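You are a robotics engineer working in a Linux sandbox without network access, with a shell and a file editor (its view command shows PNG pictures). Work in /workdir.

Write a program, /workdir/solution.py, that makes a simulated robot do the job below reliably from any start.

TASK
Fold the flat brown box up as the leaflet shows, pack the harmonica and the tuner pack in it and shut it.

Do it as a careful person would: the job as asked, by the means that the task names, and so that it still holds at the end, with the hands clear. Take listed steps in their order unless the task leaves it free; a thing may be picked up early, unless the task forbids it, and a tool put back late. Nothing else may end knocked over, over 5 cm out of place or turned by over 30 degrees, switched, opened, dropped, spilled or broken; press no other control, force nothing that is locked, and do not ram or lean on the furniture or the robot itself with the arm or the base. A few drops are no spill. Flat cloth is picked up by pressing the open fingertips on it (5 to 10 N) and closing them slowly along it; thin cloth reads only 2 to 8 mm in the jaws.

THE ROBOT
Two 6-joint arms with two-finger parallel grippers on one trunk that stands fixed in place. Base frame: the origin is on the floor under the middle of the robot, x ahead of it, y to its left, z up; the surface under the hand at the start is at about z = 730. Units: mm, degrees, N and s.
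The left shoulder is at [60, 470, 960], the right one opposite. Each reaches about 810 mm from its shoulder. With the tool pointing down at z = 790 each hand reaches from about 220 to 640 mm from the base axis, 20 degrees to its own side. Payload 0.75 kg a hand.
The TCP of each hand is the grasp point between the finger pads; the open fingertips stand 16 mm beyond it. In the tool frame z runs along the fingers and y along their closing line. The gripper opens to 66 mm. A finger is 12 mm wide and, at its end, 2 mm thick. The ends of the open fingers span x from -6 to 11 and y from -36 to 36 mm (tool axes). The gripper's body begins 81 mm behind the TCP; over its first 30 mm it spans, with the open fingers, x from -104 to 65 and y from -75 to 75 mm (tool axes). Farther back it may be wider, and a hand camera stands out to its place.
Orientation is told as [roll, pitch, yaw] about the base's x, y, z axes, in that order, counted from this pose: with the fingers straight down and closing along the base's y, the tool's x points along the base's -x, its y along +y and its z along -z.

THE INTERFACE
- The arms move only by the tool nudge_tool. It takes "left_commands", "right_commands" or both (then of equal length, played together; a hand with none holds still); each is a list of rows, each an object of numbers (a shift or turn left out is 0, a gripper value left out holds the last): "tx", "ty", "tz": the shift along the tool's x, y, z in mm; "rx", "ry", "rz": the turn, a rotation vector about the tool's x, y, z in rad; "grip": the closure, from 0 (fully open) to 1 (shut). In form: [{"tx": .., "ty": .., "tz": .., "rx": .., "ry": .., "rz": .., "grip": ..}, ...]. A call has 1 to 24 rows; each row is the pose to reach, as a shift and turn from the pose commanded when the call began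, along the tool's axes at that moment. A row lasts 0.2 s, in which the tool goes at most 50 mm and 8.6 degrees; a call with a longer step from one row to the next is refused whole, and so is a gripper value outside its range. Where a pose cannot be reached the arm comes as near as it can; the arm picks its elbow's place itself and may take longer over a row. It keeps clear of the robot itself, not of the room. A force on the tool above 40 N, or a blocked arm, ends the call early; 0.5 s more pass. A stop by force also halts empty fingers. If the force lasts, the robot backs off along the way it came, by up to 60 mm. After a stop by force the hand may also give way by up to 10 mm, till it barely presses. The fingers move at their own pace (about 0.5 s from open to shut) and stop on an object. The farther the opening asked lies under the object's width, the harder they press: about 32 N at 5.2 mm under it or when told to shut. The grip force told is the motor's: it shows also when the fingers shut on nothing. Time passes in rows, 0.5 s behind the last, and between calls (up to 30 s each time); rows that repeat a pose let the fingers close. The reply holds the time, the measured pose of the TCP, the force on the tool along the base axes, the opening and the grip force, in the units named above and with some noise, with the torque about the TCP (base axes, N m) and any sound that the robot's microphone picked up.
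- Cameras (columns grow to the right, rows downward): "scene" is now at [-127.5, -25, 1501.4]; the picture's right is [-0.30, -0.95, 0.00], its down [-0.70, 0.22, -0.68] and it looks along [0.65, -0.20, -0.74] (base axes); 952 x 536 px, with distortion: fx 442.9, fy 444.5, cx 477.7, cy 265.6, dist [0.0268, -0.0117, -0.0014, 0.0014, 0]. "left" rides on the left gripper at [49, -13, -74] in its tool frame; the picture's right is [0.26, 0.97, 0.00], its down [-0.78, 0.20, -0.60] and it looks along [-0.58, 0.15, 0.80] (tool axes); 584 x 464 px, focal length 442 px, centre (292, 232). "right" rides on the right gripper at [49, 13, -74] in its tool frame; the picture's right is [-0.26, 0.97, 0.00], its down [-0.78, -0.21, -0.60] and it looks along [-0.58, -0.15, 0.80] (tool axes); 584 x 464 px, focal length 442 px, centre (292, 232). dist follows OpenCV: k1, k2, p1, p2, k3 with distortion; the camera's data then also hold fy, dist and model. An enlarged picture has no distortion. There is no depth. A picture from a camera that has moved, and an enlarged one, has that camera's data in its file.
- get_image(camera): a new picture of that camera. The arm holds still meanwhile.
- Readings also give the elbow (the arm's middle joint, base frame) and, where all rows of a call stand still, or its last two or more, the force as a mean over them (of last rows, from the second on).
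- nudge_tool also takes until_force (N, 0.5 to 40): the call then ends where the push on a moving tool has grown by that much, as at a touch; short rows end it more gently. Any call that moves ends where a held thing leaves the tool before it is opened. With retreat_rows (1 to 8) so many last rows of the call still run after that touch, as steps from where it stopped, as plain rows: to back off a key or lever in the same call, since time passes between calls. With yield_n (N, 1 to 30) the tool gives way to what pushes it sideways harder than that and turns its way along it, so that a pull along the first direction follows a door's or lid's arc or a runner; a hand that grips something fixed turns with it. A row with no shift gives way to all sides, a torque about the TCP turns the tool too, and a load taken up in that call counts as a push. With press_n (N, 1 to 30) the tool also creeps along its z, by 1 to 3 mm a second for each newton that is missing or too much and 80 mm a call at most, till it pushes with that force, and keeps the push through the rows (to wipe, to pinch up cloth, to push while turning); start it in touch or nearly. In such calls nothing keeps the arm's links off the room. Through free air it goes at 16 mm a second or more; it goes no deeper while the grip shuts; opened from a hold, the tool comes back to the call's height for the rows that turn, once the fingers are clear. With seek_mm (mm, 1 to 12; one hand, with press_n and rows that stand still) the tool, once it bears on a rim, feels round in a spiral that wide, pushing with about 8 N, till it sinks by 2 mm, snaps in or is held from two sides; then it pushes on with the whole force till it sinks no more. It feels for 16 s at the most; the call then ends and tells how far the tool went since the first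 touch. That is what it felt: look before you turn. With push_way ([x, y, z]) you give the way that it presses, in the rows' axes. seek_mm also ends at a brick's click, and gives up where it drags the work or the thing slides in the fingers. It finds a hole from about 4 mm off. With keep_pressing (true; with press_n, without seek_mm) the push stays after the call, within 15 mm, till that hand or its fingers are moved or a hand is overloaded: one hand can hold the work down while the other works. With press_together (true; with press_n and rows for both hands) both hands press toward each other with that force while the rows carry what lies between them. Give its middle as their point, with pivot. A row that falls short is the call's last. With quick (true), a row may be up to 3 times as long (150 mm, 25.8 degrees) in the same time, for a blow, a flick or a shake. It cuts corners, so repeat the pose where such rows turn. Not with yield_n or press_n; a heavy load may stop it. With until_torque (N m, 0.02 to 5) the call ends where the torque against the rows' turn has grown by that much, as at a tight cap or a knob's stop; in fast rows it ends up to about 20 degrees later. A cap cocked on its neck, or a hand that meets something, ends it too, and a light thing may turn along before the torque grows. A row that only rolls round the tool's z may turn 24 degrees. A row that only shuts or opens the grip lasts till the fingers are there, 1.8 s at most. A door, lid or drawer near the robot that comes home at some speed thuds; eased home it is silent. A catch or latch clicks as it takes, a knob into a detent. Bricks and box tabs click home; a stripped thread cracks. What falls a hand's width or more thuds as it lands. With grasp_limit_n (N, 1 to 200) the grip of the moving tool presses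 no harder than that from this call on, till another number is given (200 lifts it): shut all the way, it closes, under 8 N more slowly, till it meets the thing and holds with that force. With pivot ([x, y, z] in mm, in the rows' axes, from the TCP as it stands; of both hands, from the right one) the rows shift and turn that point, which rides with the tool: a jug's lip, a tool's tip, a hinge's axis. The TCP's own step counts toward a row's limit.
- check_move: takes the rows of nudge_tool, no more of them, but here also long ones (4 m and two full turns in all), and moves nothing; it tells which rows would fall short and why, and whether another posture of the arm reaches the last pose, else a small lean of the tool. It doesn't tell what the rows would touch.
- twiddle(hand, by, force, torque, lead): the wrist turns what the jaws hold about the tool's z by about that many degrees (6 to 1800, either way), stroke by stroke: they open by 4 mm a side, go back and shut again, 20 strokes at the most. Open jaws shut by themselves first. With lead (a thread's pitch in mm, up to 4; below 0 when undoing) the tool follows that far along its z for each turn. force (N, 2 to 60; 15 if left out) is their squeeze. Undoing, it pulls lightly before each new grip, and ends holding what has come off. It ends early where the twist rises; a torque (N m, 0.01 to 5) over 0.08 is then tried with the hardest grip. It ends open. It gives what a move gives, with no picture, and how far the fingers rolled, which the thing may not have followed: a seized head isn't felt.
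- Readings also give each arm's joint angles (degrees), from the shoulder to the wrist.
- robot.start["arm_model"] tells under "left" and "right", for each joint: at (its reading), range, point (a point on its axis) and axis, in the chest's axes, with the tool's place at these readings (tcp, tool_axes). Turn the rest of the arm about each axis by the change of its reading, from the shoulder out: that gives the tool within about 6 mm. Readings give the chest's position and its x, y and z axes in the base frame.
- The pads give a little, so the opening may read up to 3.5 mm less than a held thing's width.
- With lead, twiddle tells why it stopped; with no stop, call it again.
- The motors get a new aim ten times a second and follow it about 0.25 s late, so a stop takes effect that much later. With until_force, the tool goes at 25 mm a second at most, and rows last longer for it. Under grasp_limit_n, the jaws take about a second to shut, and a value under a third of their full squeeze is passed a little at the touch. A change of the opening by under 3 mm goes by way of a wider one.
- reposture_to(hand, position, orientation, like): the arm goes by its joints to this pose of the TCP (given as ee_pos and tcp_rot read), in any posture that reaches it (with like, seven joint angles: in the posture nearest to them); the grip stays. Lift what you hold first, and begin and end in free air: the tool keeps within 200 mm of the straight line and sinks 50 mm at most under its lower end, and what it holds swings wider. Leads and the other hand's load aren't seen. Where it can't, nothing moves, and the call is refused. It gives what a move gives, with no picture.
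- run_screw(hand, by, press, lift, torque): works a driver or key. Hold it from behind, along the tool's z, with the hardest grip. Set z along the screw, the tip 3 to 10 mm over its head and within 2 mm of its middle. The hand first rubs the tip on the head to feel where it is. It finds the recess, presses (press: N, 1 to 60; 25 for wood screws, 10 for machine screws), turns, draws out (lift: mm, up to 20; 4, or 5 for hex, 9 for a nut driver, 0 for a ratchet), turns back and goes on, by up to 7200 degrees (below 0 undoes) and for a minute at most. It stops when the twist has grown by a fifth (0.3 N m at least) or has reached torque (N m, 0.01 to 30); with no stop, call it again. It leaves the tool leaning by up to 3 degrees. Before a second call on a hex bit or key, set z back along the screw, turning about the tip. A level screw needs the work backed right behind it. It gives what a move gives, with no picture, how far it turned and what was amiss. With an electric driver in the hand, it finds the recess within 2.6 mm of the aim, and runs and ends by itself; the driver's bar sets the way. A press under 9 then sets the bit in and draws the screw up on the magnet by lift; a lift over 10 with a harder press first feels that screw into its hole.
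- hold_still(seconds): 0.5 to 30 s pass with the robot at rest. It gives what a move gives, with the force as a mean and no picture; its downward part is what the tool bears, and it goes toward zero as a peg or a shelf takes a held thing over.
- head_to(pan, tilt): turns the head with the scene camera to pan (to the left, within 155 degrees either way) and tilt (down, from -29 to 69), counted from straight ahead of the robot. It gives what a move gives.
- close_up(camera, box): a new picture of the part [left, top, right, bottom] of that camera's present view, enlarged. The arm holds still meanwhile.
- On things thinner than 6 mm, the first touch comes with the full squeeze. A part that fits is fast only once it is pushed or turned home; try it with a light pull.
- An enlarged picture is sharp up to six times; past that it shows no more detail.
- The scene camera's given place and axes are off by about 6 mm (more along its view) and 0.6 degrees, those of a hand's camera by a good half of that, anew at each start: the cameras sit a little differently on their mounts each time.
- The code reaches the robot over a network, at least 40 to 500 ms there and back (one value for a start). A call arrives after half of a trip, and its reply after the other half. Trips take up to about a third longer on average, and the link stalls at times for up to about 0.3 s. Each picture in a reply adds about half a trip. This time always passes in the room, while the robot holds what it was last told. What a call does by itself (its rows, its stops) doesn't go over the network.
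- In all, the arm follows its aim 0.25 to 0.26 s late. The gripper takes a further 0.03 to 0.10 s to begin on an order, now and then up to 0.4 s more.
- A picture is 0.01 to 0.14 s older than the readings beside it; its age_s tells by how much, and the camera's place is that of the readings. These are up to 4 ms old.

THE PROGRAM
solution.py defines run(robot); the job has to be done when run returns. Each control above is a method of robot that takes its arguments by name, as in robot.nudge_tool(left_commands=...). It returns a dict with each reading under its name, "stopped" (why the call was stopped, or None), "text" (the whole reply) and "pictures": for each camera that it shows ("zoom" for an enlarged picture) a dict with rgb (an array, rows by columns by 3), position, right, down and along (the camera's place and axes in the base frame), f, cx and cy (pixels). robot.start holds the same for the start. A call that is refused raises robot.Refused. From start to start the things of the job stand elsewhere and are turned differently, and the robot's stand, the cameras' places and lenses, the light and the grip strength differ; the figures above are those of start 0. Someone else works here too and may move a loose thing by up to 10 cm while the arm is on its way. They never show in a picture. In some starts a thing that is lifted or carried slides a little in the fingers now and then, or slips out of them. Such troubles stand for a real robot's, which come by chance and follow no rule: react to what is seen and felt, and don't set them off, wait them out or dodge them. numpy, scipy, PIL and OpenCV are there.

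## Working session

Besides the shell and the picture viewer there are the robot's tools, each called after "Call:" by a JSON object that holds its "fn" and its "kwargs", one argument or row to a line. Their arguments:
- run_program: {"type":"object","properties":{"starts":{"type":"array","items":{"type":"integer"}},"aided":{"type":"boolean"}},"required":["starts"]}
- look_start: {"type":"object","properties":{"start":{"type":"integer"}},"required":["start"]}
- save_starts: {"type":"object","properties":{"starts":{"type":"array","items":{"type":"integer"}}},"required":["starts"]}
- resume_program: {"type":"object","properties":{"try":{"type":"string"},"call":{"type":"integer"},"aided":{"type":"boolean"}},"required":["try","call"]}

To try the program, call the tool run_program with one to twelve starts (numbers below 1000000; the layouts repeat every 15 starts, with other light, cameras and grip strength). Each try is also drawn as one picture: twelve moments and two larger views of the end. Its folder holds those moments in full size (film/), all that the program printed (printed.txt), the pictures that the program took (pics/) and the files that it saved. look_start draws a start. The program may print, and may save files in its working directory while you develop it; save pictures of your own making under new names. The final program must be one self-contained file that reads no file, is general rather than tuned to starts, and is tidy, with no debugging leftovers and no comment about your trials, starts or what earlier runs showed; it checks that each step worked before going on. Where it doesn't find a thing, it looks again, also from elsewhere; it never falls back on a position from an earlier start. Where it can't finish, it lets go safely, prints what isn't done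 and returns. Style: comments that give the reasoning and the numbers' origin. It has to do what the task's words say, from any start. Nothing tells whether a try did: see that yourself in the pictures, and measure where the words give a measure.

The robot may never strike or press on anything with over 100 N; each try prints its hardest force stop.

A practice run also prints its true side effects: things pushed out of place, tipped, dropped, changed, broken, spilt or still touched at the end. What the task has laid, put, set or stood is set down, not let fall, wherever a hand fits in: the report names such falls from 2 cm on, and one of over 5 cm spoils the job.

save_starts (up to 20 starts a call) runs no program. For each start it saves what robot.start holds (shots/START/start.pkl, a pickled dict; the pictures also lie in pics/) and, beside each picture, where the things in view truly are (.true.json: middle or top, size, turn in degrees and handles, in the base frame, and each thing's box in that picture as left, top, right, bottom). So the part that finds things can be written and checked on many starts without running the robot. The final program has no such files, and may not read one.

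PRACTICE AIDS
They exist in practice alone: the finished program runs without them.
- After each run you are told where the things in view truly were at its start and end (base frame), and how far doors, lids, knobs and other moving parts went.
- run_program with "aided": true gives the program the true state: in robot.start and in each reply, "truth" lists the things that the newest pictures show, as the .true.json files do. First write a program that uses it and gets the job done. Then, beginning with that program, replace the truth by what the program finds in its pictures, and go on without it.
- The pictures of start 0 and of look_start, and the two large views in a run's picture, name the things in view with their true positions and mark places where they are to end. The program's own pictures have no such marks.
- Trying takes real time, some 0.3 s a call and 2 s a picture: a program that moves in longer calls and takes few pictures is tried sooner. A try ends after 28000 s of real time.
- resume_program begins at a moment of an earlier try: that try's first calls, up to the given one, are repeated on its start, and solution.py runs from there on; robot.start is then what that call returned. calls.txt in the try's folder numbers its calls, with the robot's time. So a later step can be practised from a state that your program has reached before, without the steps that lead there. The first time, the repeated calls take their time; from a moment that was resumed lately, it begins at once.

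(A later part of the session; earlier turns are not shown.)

```bash
cd /workdir; sed -n '135,139p' runs/067_start44/calls.txt | cut -c1-200; grep "STOP 138" runs/067_start44/log.txt; grep -h "STOP" runs/067_start36/log.txt; grep -h "STOP" runs/0[45]*/log.txt runs/065*/log.txt | sed 's/^STOP [0-9]* //; s/row [0-9]*//; s/at [0-9]* N.*//' | cut -c1-90 | sort | uniq -c; grep -n "def move" -A32 src/b_motion.py | tail -24
```

```text
135 312.5 s nudge_tool
136 312.7 s close_up
137 318.2 s nudge_tool
138 319.4 s nudge_tool
139 319.6 s close_up
STOP 138 stopped in row 3 (left hand): the force on the tool passed its limit at 42 N (the readings are from after the stop); the commanded pose is now the mea
STOP 111 stopped in row 2 (left hand): the held thing left the tool; the commanded pose is now the measured one
      1 stopped in  (left hand): the arm was blocked (hand on the other arm); the commanded pose i
     29 stopped in  (left hand): the force on the tool passed its limit 
      2 stopped in  (left hand): the held thing left the tool; the commanded pose is now the measu
     15 stopped in  (right hand): the force on the tool passed its limit 
106-            if not stop:
107-                rows = rows[24:]
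108-                continue
109-            # The robot takes card that slides between the open fingers for a lost load.
110-            row = re.search(r"row (\d+).*held thing left", stop)
111-            if row and not carrying:
112-                rows = rows[int(row.group(1)) - (len(rows) > 1 and int(row.group(1)) > 1):]
113-                continue
114-            for hand in plans:
115-                self.arms[hand].adopt(self.reading)
116-            raise Trouble(stop)
117-        for hand in plans if settle else ():
118-            arm = self.arms[hand]
119-            if np.linalg.norm(self.tip(hand)[0] - arm.tip()[0]) > 25:
120-                raise Trouble("something is in the %s hand's way" % hand)
121-            arm.sag = arm.sag + 0.8 * (arm.q - self.joints(hand))
122-
123-    def divided(self, rows):
124-        """The rows with steps put in where one would exceed the 50 mm or 8.6 degrees allowed."""
125-        last, out = {hand: self.arms[hand].order for hand in rows[0]}, []
126-        for new in rows:
127-            shift = {hand: new[hand][0] - last[hand][0] for hand in new}
128-            spun = {hand: rotvec(last[hand][1].T @ new[hand][1]) for hand in new}
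129-            n = 1 + int(max(max(np.linalg.norm(shift[hand]) / 49, np.degrees(np.linalg.norm(spun[hand])) / 8.4)
```

```bash
cd /workdir; wc -l src/*.py; cat src/b_motion.py
```

```text
  106 src/a_kin.py
  149 src/b_motion.py
  125 src/c_box.py
  404 src/d_eyes.py
  891 src/e_job.py
   12 src/f_run.py
 1687 total
# Each joint acts as a spring behind a band of dry friction. Both were measured from the
# readings: how far a joint trails its order when moving, and how it yields to a push.
TRAIL = np.array([0.08, 0.85, 0.25, 0.18, 0.15, 0.18])      # degrees
STIFFNESS = np.array([1.2, 4.8, 3.7, 1.2, 1.8, 0.3])        # N m per degree
FAST, SLOW = 40.0, 10.0                                     # mm per row of 0.2 s


class Way:
    """A waypoint: fingertip place and tool axes in the base frame, the opening (None keeps
    it), the force the tool is to exert there, the pace to it and rows to rest there."""

    def __init__(self, p, R, gap=None, force=(0, 0, 0), pace=FAST, rest=0):
        self.p, self.R, self.force = np.array(p, float), R, np.array(force, float)
        self.gap, self.pace, self.rest = gap, pace, rest


class Arm:
    """Turns true fingertip poses into orders for one soft, miscalibrated arm."""

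    def __init__(self, hand, reply):
        self.hand = hand
        self.offset = np.zeros(6)       # true joint angles minus read ones
        self.height = 0.0               # how far the fingertips are above where those put them
        self.sag = np.zeros(6)          # what the order has to lead the reading by, at rest
        self.heading = np.zeros(6)      # which side of its friction band each joint is on
        self.gap = OPEN
        self.adopt(reply)

    def adopt(self, reply):
        """Take the measured pose as the ordered one, as the robot does after a stop."""
        self.order = read_pose(reply, self.hand)
        self.q = inverse(self.hand, *self.order)
        self.force = np.zeros(3)

    def tip(self, q=None):
        p, R = forward(self.hand, (self.q if q is None else q) + self.offset)[:2]
        return p + R @ TIP + self.height * Z, R

    def solve(self, p, R):
        """The readings of the joints at which the fingertips truly have this pose."""
        q = inverse(self.hand, p - R @ TIP - self.height * Z, R)
        if q is None:
            raise Trouble("a place is out of the %s hand's reach" % self.hand)
        return q - self.offset

    def plan(self, ways):
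        """One (joints, opening, force) for each row along the waypoints."""
        rows, (p, R), force, gap, ways = [], self.tip(), self.force, self.gap, list(ways)
        while ways:
            w = ways.pop(0)
            ends = np.array([self.solve(p, R), self.solve(w.p, w.R)])
            if np.ptp(ends[:, 5]) > 110:        # the shortest turn may lead over the wrist's stop
                ways[:0] = [Way((p + w.p) / 2, self.tip(ends.mean(0))[1], pace=w.pace), w]
                continue
            spun, to_gap = rotvec(R.T @ w.R), gap if w.gap is None else w.gap
            n = int(np.ceil(max(1, np.linalg.norm(w.p - p) / w.pace, np.degrees(np.linalg.norm(spun)) / 7.5,
                                np.linalg.norm(w.force - force) / 6) - 1e-6))
            rows += [(self.solve(p + (w.p - p) * f, R @ Rotation.from_rotvec(spun * f).as_matrix()),
                      gap + (to_gap - gap) * f, force + (w.force - force) * f)
                     for f in list(np.arange(1, n + 1) / n) + [1.0] * w.rest]
            p, R, force, gap = w.p, w.R, w.force, to_gap
        return rows

    def advance(self, q, gap, force):
        """The order that brings the joints to q while the fingertip exerts the force."""
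        self.heading = np.clip(self.heading + (q - self.q) / 0.1, -1, 1)
        self.q, self.gap, self.force = q, gap, force
        p, R, points, axes = forward(self.hand, q)
        torque = np.cross(axes, p + R @ TIP - points) @ force / 1000
        return forward(self.hand, q + self.sag + TRAIL * self.heading + torque / STIFFNESS)[:2] + (gap,)


class Rig:
    """The robot with both arms."""

    def __init__(self, robot):
        self.robot, self.reading, self.sounds = robot, robot.start, ""
        self.arms = {hand: Arm(hand, robot.start) for hand in HANDS}

    def call(self, name, **arguments):
        reply = getattr(self.robot, name)(**arguments)
        if "left_ee_pos" in reply:
            self.reading = reply
        self.sounds += " ".join(line for line in reply["text"].split("\n") if "heard" in line)
        return reply

    def joints(self, hand):
        return inverse(hand, *read_pose(self.reading, hand))

    def tip(self, hand):
        """Where the fingertips truly are."""
        return self.arms[hand].tip(self.joints(hand))

    def gap(self, hand):
        return self.reading[hand + "_finger_gap"]

    def move(self, settle=False, carrying=False, **ways):
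        """Play the waypoints given for each hand together. With settle the hands end in
        free air, and what they fall short by there is added to later orders."""
        plans = {hand: self.arms[hand].plan(w) for hand, w in ways.items() if w}
        rows = [{hand: self.arms[hand].advance(*plan[min(i, len(plan) - 1)]) for hand, plan in plans.items()}
                for i in range(max(map(len, plans.values())))]
        while rows:
            rows = self.divided(rows)
            stop = self.send(rows[:24])
            if not stop:
                rows = rows[24:]
                continue
            # The robot takes card that slides between the open fingers for a lost load.
            row = re.search(r"row (\d+).*held thing left", stop)
            if row and not carrying:
                rows = rows[int(row.group(1)) - (len(rows) > 1 and int(row.group(1)) > 1):]
                continue
            for hand in plans:
                self.arms[hand].adopt(self.reading)
            raise Trouble(stop)
        for hand in plans if settle else ():
            arm = self.arms[hand]
            if np.linalg.norm(self.tip(hand)[0] - arm.tip()[0]) > 25:
                raise Trouble("something is in the %s hand's way" % hand)
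            arm.sag = arm.sag + 0.8 * (arm.q - self.joints(hand))

    def divided(self, rows):
        """The rows with steps put in where one would exceed the 50 mm or 8.6 degrees allowed."""
        last, out = {hand: self.arms[hand].order for hand in rows[0]}, []
        for new in rows:
            shift = {hand: new[hand][0] - last[hand][0] for hand in new}
            spun = {hand: rotvec(last[hand][1].T @ new[hand][1]) for hand in new}
            n = 1 + int(max(max(np.linalg.norm(shift[hand]) / 49, np.degrees(np.linalg.norm(spun[hand])) / 8.4)
                            for hand in new))
            out += [{hand: (last[hand][0] + shift[hand] * f,
                            last[hand][1] @ Rotation.from_rotvec(spun[hand] * f).as_matrix(), new[hand][2])
                     for hand in new} for f in np.arange(1, n + 1) / n]
            last = new
        return out

    def send(self, rows):
        """One call of the robot; returns why it was stopped, if it was."""
        commands = {}
        for hand in rows[0]:
            p0, R0 = self.arms[hand].order
            commands[hand + "_commands"] = [
                dict(zip(("tx", "ty", "tz", "rx", "ry", "rz", "grip"),
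                         map(float, np.r_[R0.T @ (p - p0), rotvec(R0.T @ R), np.clip(1 - gap / OPEN, 0, 1)])))
                for p, R, gap in (row[hand] for row in rows)]
        reply = self.call("nudge_tool", **commands)
        for hand in rows[0]:
            self.arms[hand].order = read_pose(reply, hand) if reply["stopped"] else rows[-1][hand][:2]
        return reply["stopped"]
```

```bash
cd /workdir; sed -n 1,460p src/e_job.py
```

```text
# ---------------------------------------------------------------------------- the job

CLEAR = 80.0                # fingertip height that passes over the 53 mm walls and the ears
LID_BACK = "back", 0, 60    # the scan for an open lid, which leans with the back wall
# The hand for each item, its width, and its place in the box: clear of the wings and the
# flap, and with room for a finger between the two.
ITEMS = {"harmonica": ("left", 27, (34, 0)), "tuner pack": ("right", 48, (-24, 0))}
# Where each hand pushes the blank: the half width and the y of the inner wall and the flap.
ENDS = {"left": (82.6, 163), "right": (72.7, -305)}


def strain(hand, way):
    """By how much (mm or degrees) an arm at a waypoint is too near its stops, its wrist's
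    dead point or the plate; below 0 it is at ease."""
    p = way.p - way.R @ TIP
    stretch, q = np.linalg.norm(p - HAND * way.R[:, 2] - shoulder(hand)) - REACH, inverse(hand, p, way.R)
    if q is None:
        return stretch
    room = ((p + BODY @ way.R.T)[:, ::2] - PLATE).max(1).min()
    return max(stretch, 19 - q[4], q[4] - 120, abs(q[5]) - 168, 10 - room)


def easiest(hand, choices, ways):
    """The first choice that leaves the arm at ease at all of ways(choice), or the nearest to it."""
    strains = []
    for choice in choices:
        strains.append(max(strain(hand, w) for w in ways(choice)))
        if strains[-1] < 0:
            return choice
    if min(strains) > 8:
        raise Trouble("a place is out of the %s hand's reach" % hand)
    return choices[np.argmin(strains)]


def hook_choices(hand, s, flat):
    """Tool axes for hooking side s. To get under a flat side, the hand is rolled so that the
    outer finger's pad is a ramp."""
    return [turn(Y, s * roll) @ leaning(hand, lean) for roll in ((14, 11, 8) if flat else (8, 4, 0, -4))
            for lean in (22, 15, 29, 36, 42, 8)]


def opposite(hand):
    return "left" if hand == "right" else "right"


def raised(way, height):
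    return Way(way.p + height * Z, way.R, way.gap)


class Job:
    def __init__(self, robot):
        self.rig = Rig(robot)
        self.eyes = Eyes(self.rig)
        self.box = Box(420, 30, 0)      # the middle of the space before the robot
        self.board = None
        self.goal = 38                  # how far from the board's middle the blank is to lie
        self.locked = set()             # creases that the tabs hold square
        self.lost = False               # whether the box may be far from where it was seen
        self.level = False              # whether the lid was felt to go down level
        self.set_down = set()           # items that a hand has put down in the box

    # ---- looking

    def look(self, *scans):
        """Find the box anew and measure creases: each scan is (name, lowest, highest angle).
        If it may be far off, a search competes with the place where it was."""
        box, lost, self.lost = self.box, self.lost, False
        corners = [box.corners({scan[0]: scan[end] for scan in scans}) for end in (1, 2)]
        view, other = self.eyes.scene(np.concatenate(corners + [box.corners()]), 130 if lost else 30), deepcopy(box)
        share = locate(view, box, scans, self.locked)
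        if lost:
            search(view, other, 112, 30)
            rival = locate(view, other, scans, self.locked)
            if rival > share + 0.03:
                share, box.angles = rival, other.angles
                box.put(*other.p[:2], other.yaw)
        if checked_look(share) < 0.4:
            raise Trouble("the box is not where it was")

    def rests(self, name, least, most, *others):
        """Whether a crease now rests at the least angle or more."""
        self.look(*others, (name, -30 if "ear" in name[0] else 0, most))
        return self.box.angles[name] >= least

    def stand_back(self):
        """Take the hands out of the picture, so that the next look can search for the box."""
        self.lost = True
        self.park()

    def gaze(self, hand, spot, R):
        """A waypoint from which a hand's camera looks at a spot of the blank, from as near to
        that as the arm reaches."""
        sight = R @ [-0.58, 0.15 * HANDS[hand], 0.80]
        tip = np.array([*spot, 0]) + sight * 125 / sight[2] - 25 * R[:, 0]
        ways = [self.box.way(tip, R, OPEN) for _ in range(12)]
        for i, way in enumerate(ways):
            way.p[0] = np.clip(way.p[0], 300, 470)
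            way.p[:2] += unit(shoulder(hand) - way.p)[:2] * 15 * i
        return easiest(hand, ways, lambda way: [way])

    def survey(self):
        """Find the blank, then look at it with both hands in their working postures and so
        measure how far the arms and cameras are from where they are read."""
        eyes, box = self.eyes, self.box
        wide = eyes.scene(box.corners(), 130)
        search(wide, box, 144, 15)
        if checked_look(fit(wide, box)) < 0.2:
            raise Trouble("the blank is not in sight")
        views = [wide]
        for left, right in ((((70, 130), spatula("left", 35)), ((70, -270), spatula("right", 40))),
                            (((-80, 130), leaning("left", 25, -X)), ((-70, -160), leaning("right", 8))),
                            (((60, 110), spatula("left", 0)), ((80, -150), spatula("right", 10))),
                            (((-70, 110), leaning("left", 12)), ((-80, -270), leaning("right", 25, X)))):
            self.rig.move(settle=True, left=[self.gaze("left", *left)], right=[self.gaze("right", *right)])
            views += [eyes.hand(hand) for hand in HANDS]
        views.append(eyes.scene(box.corners(), 40))
        if eyes.calibrate(box, views):
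            self.feel_blank()
            self.board = eyes.board = find_board(wide, box)
        calibrated(self, views)

    def feel_blank(self):
        """Pictures tell heights least well, so each hand also presses on the blank. Under that
        load the fingers give by about 0.6 mm."""
        ways = {hand: self.pressing(hand, (0, y), 20, (26, 32, 20)) for hand, y in zip(HANDS, (100, -180))}
        self.approach(**{hand: ways[hand][0] for hand in HANDS})
        self.rig.move(**{hand: ways[hand][1:] + ways[hand][2:] for hand in HANDS})
        for hand, arm in self.rig.arms.items():
            p, R = self.rig.tip(hand)
            arm.height += BOARD_TOP + CARD - 0.6 + lowest(R, 0) - p[2]
        self.rig.move(**{hand: self.let_up(hand, 40) for hand in HANDS})

    # ---- small moves

    def overhead(self):
        """The z at which a hand clears the box, however the hand is turned."""
        return self.box.corners()[:, 2].max() + 50

    def above(self, hand, way, height=CLEAR):
        """Waypoints that rise, cross over and end above a waypoint."""
        p, R = self.rig.arms[hand].tip()
        z = max(BOARD_TOP + height, min(p[2], self.overhead()))
        rise = [Way([p[0], p[1], z], R)] if p[2] < z - 1 else []
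        return rise + [Way([way.p[0], way.p[1], max(z, way.p[2])], way.R, way.gap)]

    def approach(self, height=CLEAR, **ways):
        """Bring hands over the top to waypoints in free air and take out their sag there."""
        self.rig.move(settle=True, **{hand: self.above(hand, w, height) + [w] for hand, w in ways.items()})

    def come_in(self, hand, way, distance):
        """Bring a hand to a waypoint in free air along its fingers, from that far behind it."""
        behind = Way(way.p - distance * way.R[:, 2], way.R, way.gap)
        self.rig.move(settle=True, **{hand: self.above(hand, behind, 0) + [behind, way]})

    def let_up(self, hand, height=8.0):
        """Waypoints that take the push off and rise."""
        p, R = self.rig.arms[hand].tip()
        return [Way(p + Z, R), Way(p + height * Z, R)]

    def let_go(self, hand):
        """Waypoints that take the push off and open the fingers from what they may grip."""
        p, R = self.rig.arms[hand].tip()
        return [Way(p, R), Way(p, R, min(OPEN, self.rig.gap(hand) + 20), rest=1)]

    def draw_out(self, hand, distance):
        """A waypoint that draws the fingers back along themselves."""
        p, R = self.rig.arms[hand].tip()
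        return Way(p - distance * R[:, 2], R)

    def park(self, hands=HANDS):
        """Let go and rise to where the head's camera has the hands beyond the board."""
        x, z, ways = np.clip((self.board or self.box).p[0] + 10, 400, 490), max(BOARD_TOP + 190, self.overhead()), {}
        for hand in hands:
            p, R = self.rig.arms[hand].tip()
            goal = Way([x, self.box.p[1] - 20 + 150 * HANDS[hand], z], leaning(hand, 15), OPEN)
            ways[hand] = [raised(goal, max(0, p[2] - goal.p[2])), goal]
            if p[2] < goal.p[2] - 20:
                out = self.draw_out(hand, min(70, goal.p[2] - p[2]))
                ways[hand][:0] = self.let_go(hand) + [out, raised(out, max(0, goal.p[2] - 30 - out.p[2]))]
        self.rig.move(settle=True, **ways)

    def pressing(self, hand, spot, force, leans, gap=0, closing=None):
        """A hovering waypoint, and those from there to the fingertips pressing on a spot."""
        def ways(R):
            p = np.array([*spot, CARD + lowest(R, gap)])
            return [self.box.way(p + 22 * Z, R, gap), self.box.way(p + 2 * Z, R, pace=SLOW),
                    self.box.way(p, R, force=-force * Z)]
        choices = [turn(Y, -out) @ leaning(hand, lean, closing) for out in (0, -4, -8, 6, 12, 18, 24, 30) for lean in leans]
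        return ways(easiest(hand, choices, ways))

    def holds(self, hand, way):
        """Whether a hand is pressing down at a waypoint."""
        arm = self.rig.arms[hand]
        return arm.force[2] < -15 and np.linalg.norm(arm.tip()[0] - way.p) < 8

    def hold_floor(self, hand, spot, leans, gap=0, closing=None):
        """Press the floor down at a spot, unless the hand does so already."""
        hover, *press = self.pressing(hand, spot, 24 if gap else 20, leans, gap, closing)
        if not self.holds(hand, press[-1]):
            self.rig.move(**{hand: self.let_up(hand) + self.above(hand, hover) + [hover] + press})

    def placed(self, name, angles, tilt):
        Rp, pp = self.box.fold(name, angles)
        return (tilt[0] @ Rp, tilt[0] @ pp + tilt[1]) if tilt else (Rp, pp)

    def against(self, name, spot, R, gap, which, angles, push=0.0, along=0.0, off=0.0, tilt=None, **how):
        """A waypoint with a finger on a panel's outer face, the creases being at the given
        angles. It pushes into the face and along it to the crease, or stands off it."""
        Rp, pp = self.placed(name, angles, tilt)
        p = touching(name, (Rp, pp), spot, R, gap, which) - off * Rp[:, 2]
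        way = self.box.way(p, R, gap, Rp @ (push * Z - along * PANELS[name][1]), **how)
        way.angles, way.tilt = angles, tilt
        return way

    def astride(self, name, spot, R, which, angles, wall, clear=0.0, **how):
        """As against, with the other finger that far behind the outer face of a wall, so
        that the wall takes none of the push."""
        (Rp, pp), (_, outward, _, outline) = self.box.fold(wall, angles), PANELS[wall]
        shut = touching(name, self.box.fold(name, angles), spot, R, 0, which)
        points, apart = (shut + finger(-which, 0) @ R.T - pp) @ Rp, -which * R[:, 1] @ Rp
        gap = OPEN
        for _ in range(2):
            height = (points + gap * apart) @ outward
            low = height < max(max(np.array(outline) @ outward[:2]), height.min() + 1)
            gap = min(OPEN, (points[low, 2].max() + clear) / -apart[2])
        return self.against(name, spot, R, gap, which, angles, **how)

    def hook(self, hand, s, R, depth, angles, push=0.0, along=0.0, off=0.0, tilt=None, **how):
        """As against, for the outer finger of an open hand at the free edge of a side."""
        Rp, pp = self.placed(("side", s), angles, tilt)
        p = hooking(("side", s), (Rp, pp), depth, R, OPEN, s * HANDS[hand]) + [s * off, 60 * HANDS[hand], 0]
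        way = self.box.way(p, R, OPEN, Rp @ (push * Z - along * s * X), **how)
        way.angles, way.tilt = angles, tilt
        return way

    def gripping(self, name, spot, axes, angles, gap=None, lead=0.0, **how):
        """A waypoint with a panel between the fingertips. The tool axes are those on the flat
        blank; they turn on by lead about the crease, which takes up the play of the pads."""
        Rp, pp = self.box.fold(name, angles)
        R = Rp @ turn(np.cross(PANELS[name][1], Z), lead) @ axes
        way = self.box.way(pp + Rp @ [*spot, CARD / 2], R, gap, **how)
        way.angles = angles
        return way

    def follow(self, hand, axis, ways):
        """Play waypoints one by one, taking out what the soft arm strays along an axis of the box."""
        axis, lead = self.box.R @ axis, 0.0
        for way in ways:
            self.rig.move(**{hand: [Way(way.p + lead * axis, way.R, way.gap, way.force, way.pace)]})
            see(self, "%s lead %.1f" % ([round(a) for a in way.angles.values()], lead), (0, 80, 50), 90)
            lead = np.clip(lead + 0.8 * (way.p - self.rig.tip(hand)[0]) @ axis, -12, 12)

    def wait(self, seconds):
        self.rig.call("hold_still", seconds=seconds)

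    # ---- the sides

    def hooks(self, hand, s, R, flat):
        """The waypoints that decide whether a hand reaches to fold a side."""
        return [self.hook(hand, s, R, 5 if flat else 11, {("side", s): a}, off=7) for a in (0 if flat else 20, 90, 130)]

    def hook_axes(self, hand, s, flat):
        return easiest(hand, hook_choices(hand, s, flat), lambda R: self.hooks(hand, s, R, flat))

    def choose_goal(self):
        """The place across the board at which one side overhangs it, by 12 mm or more, and both
        sides are reached most easily. Beyond x = 432 or 463 the far ears are out of reach."""
        def effort(goal):
            s, there = np.sign(goal), self.board.p - self.box.p + goal * self.board.R[:, 0]
            return max(-6, *(min(max(strain("left", Way(way.p + there, way.R)) for way in self.hooks("left", side, R, side == s))
                                 for R in hook_choices("left", side, side == s)) for side in (1, -1)))

        goals = [goal for goal in (38, -41, -48, -56, -65) if self.board.p[0] + goal < (463 if goal > 0 else 432)]
        self.goal = min(goals + [-75], key=effort)

    def short(self, y):
        """How far the blank has yet to slide towards the board's edge, at that place along it."""
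        across = (self.box.p + self.box.R @ Y * y - self.board.p) @ self.board.R[:, 0]
        return (self.goal - across) * np.sign(self.goal)

    def overhangs(self):
        """Whether the side sticks out far enough where it will be hooked, and not much too far."""
        return -6 < self.short(60) < 2.5 and -7 < self.short(-60) < 3.5 and abs(self.short(-305)) < 13

    def skim(self, height=1.3, **travels):
        """Move fingertips that press on the board by so much in the box's axes, just above the
        board: on it, their friction would bend the soft arm down till they jam. That is finer
        than the arms follow, so each short step corrects the height that the last one reached.
        A free fingertip lags by 7 mm at most; one that lags more drags, and is raised."""
        rig, ends = self.rig, {}
        for hand, travel in travels.items():
            p = rig.tip(hand)[0]
            ends[hand] = np.r_[p[:2], max(p[2], rig.arms[hand].tip()[0][2] - 2) + height] + self.box.R @ travel
        for _ in range(26):
            ways = {}
            for hand, end in ends.items():
                (aimed, R), p, forth = rig.arms[hand].tip(), rig.tip(hand)[0], self.box.R @ unit(travels[hand])
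                left, lag = (end - p) @ forth, (aimed - p) @ forth
                if lag > 9:
                    end[2] = max(end[2], p[2] + 0.6)
                if left > 1:
                    rise = 0.8 * (end - p)[2] + (lag > 9)
                    ways[hand] = [Way(aimed + min(left, 6, 13 - lag) * forth + rise * Z, R, pace=5)]
            say("   skim", *[np.round(np.r_[end - rig.tip(hand)[0], (rig.arms[hand].tip()[0] - rig.tip(hand)[0])[[0, 2]]], 1) for hand, end in ends.items()])
            if not ways:
                return
            rig.move(**ways)

    def slide(self):
        """No finger gets under card that lies flat, so push the blank by both ends till a side
        overhangs the board. The fingers trail, which keeps them off the arms' plate."""
        box = self.box

        def beside(hand, push):
            s, (x, y) = np.sign(push), ENDS[hand]

            def ways(R):
                p = np.array([-s * (x + 26), y, lowest(R, 0)])
                return [box.way(p + 15 * Z, R, 0), box.way(p, R, force=-8 * Z, pace=SLOW, rest=1)]

            return ways(easiest(hand, [turn(Y, s * trail) @ leaning(hand, lean) for trail in (12, 20, 28, 4)
                                       for lean in (28, 36, 20, 44)], ways))

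        self.choose_goal()
        say("goal", self.goal)
        play = dict.fromkeys(HANDS, 24.0)       # the fingertips' way to the blank's edge
        for height in (1.3, 0.9, 0.5):          # lower, in case a fingertip passed over the card
            if self.overhangs():
                return
            shorts, before = {hand: self.short(ENDS[hand][1]) for hand in HANDS}, box.p
            pushes = {hand: short * np.sign(self.goal) for hand, short in shorts.items() if not -4 < short < 1.5}
            self.approach(**{hand: beside(hand, push)[0] for hand, push in pushes.items()})
            self.look()
            if np.linalg.norm(box.p - before) > 4:
                raise Trouble("the blank was moved")
            self.rig.move(**{hand: beside(hand, push) for hand, push in pushes.items()})
            self.skim(height, **{hand: X * (push + np.sign(push) * play[hand]) for hand, push in pushes.items()})
            tips = {hand: self.rig.arms[hand].tip() for hand in pushes}
            self.rig.move(**{hand: [Way(p + [-12 * np.sign(pushes[hand]), 0, 25], R)] for hand, (p, R) in tips.items()})
            see(self, "slid")
            box.put(*(box.p + np.sign(self.goal) * self.short(0) * self.board.R[:, 0])[:2], self.board.yaw)
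            self.lost = True
            self.look()
            say("short", np.array([self.short(y) for y in (163, 60, -60, -305)]))
            for hand in pushes:
                lack = self.short(ENDS[hand][1]) * np.sign(shorts[hand])
                play[hand] += lack * (abs(lack) < 6)        # more than that is not due to play

    def slid(self):
        self.look()
        return self.overhangs()

    def start_crease(self, s):
        """Side s lies on the board: press it flat and tip the rest of the blank up by the
        overhanging one, which leaves it raised. The nearer hand takes the far side."""
        self.slide()
        hand, presser = ("right", "left") if s > 0 and self.box.p[1] > 40 else ("left", "right")
        R = self.hook_axes(hand, -s, True)

        def tipped(angle, **how):
            T = turn(Y, s * angle)
            return self.hook(hand, -s, R, 5, {("side", s): angle}, tilt=(T, (np.eye(3) - T) @ [s * 86.5, 0, CARD / 2]), **how)

        hover, *press = self.pressing(presser, (126 if s > 0 else -114, 45 * HANDS[presser]), 20, (20, 12, 28, 36))
        self.approach(**{hand: raised(tipped(0, off=7), 20), presser: hover})
        self.rig.move(**{hand: [tipped(0, off=7, pace=SLOW, rest=1)], presser: press})
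        see(self, "beside")
        self.rig.move(**{hand: [tipped(0, along=7, pace=4, rest=1)]
                         + [tipped(a, along=7, push=1.5, pace=20) for a in (4, 12, 24, 36, 48)]})
        self.wait(2)
        see(self, "tipped")
        self.rig.move(**{hand: [tipped(a, along=4, pace=30) for a in (36, 24, 12, 5)]
                         + [tipped(0, along=3, pace=SLOW), tipped(0, off=7)]})
        self.box.angles["side", s] = 15
        self.rig.move(**{hand: self.let_up(hand, 60), presser: self.let_up(presser, 60)})

    def hold_blank(self):
        self.hold_floor("right", (0, -50), (42, 36, 30))

    def fold_side(self, s):
        """Swing a side over and press it down to 148 degrees, so that it springs back upright."""
        side = "side", s
        flat = self.box.angles[side] < 7
        if flat and self.short(60) > abs(self.goal) - 32:       # it overhangs by less than 6 mm
            self.park()
            self.slide()
        rest = 0 if flat else self.box.angles[side]
        R = self.hook_axes("left", s, flat)
        # Beside a raised side, one fingertip stays off the board and the other off the floor.
        depth = 5 if flat else np.clip(0.9 * rest - max(1.5, 3 + s * OPEN * R[2, 1]), 4, 11)

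        def at(angle, **how):
            below = np.interp(angle, (40, 80), (depth, 12)) if angle < 90 else 12 * np.sin(np.radians(angle))
            return self.hook("left", s, R, below, {side: angle}, **how)

        self.hold_blank()
        self.approach(left=at(rest, off=8))
        see(self, "beside side")
        along = 11 if flat else 5
        self.rig.move(left=[at(rest, along=along, pace=4, rest=1)] + [
            at(a, along=np.interp(a, (30, 80), (along, 0)), push=min(4.5, (a - rest) / (3 if flat else 15)), pace=SLOW)
            for a in np.arange(132, rest + 3, -10)[::-1]] + [at(148, push=14, pace=4)])
        self.wait(24)
        see(self, "side held")
        self.box.angles.update({side: 87, ("front ear", s): -11, ("back ear", s): -11})
        self.rig.move(left=[at(a) for a in (135, 118, 100, 86)] + [at(86, off=7), raised(at(86, off=7), 45)])
        self.rig.move(left=[self.draw_out("left", 40)])

    # ---- the ears

    def fold_front_ear(self, s):
        self.hold_blank()
        self.fold_ear("left", ("front ear", s))

    def fold_back_ear(self, s):
        self.hold_front()
        self.rig.move(right=self.let_up("right"))
        self.fold_ear("right", ("back ear", s))

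    def fold_ear(self, hand, name):
        """Sweep an ear in with one finger's pad, then take it on the other's and pinch it
        towards its side, to 160 degrees, from where it springs back square. The first push
        is low down, or it would fold the side rather than the ear."""
        s, end = name[1], HANDS[hand]
        side, outer = ("side", s), s * end

        def swept(R, angle, gap=36, **how):
            return self.against(name, (s * 103, end * 120), R, gap, outer, {name: angle, side: 89}, **how)

        def pinched(R, angle, clear=0.0, **how):
            return self.astride(name, (s * 112, end * 120), R, -outer, {name: angle, side: 95}, side, clear, **how)

        R = easiest(hand, [turn(Y, -out) @ leaning(hand, lean) for out in (0, 8, 16) for lean in (30, 22, 38, 14)],
                    lambda R: [swept(R, -30, off=10), swept(R, 100), pinched(R, 45, off=12), pinched(R, 160)])
        entry = swept(R, -32, 60, off=12)       # folding a side leaves its ears bent out by 5 to 32 degrees
        self.approach(**{hand: raised(entry, 55)})
        self.rig.move(**{hand: [raised(entry, 10)]})
        self.box.angles[name] = 50
        start = pinched(R, 42, 20, off=12)
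        back = swept(R, 45, off=5)
        self.rig.move(**{hand: [swept(R, a, push=np.interp(a, (-25, 20), (0, 1.5)), pace=14) for a in np.linspace(-25, 100, 8)]
                         + [swept(R, 72), back, Way(back.p + self.box.R @ [0, end * 32, 0], back.R),
                            Way(start.p + self.box.R @ [0, end * 20, 0], start.R, OPEN), start]})
        self.rig.move(**{hand: [pinched(R, a, np.interp(a, (85, 110), (14, 0)), push=0.7, pace=6)
                                for a in np.linspace(50, 160, 12)]})
        self.wait(1.2)
        see(self, "ear held")
        self.box.angles[name], free = 89, pinched(R, 85, 10, off=6)
        self.rig.move(**{hand: [pinched(R, a, pace=16) for a in (140, 120, 100)] + [pinched(R, 86, 6), free, raised(free, 55)]})
        self.rig.move(**{hand: [self.draw_out(hand, 70)]})

    # ---- the front wall

    def get_under(self, hand, edge, to_x=None):
        """The other hand tips the box up by its near side, and may first carry it to another x,
        while this one puts its lower finger under the panel that ends at y = edge."""
        box, side, end = self.box, ("side", -1), HANDS[hand]
        holder = opposite(hand)
        Rp, pp = box.fold(side)
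```

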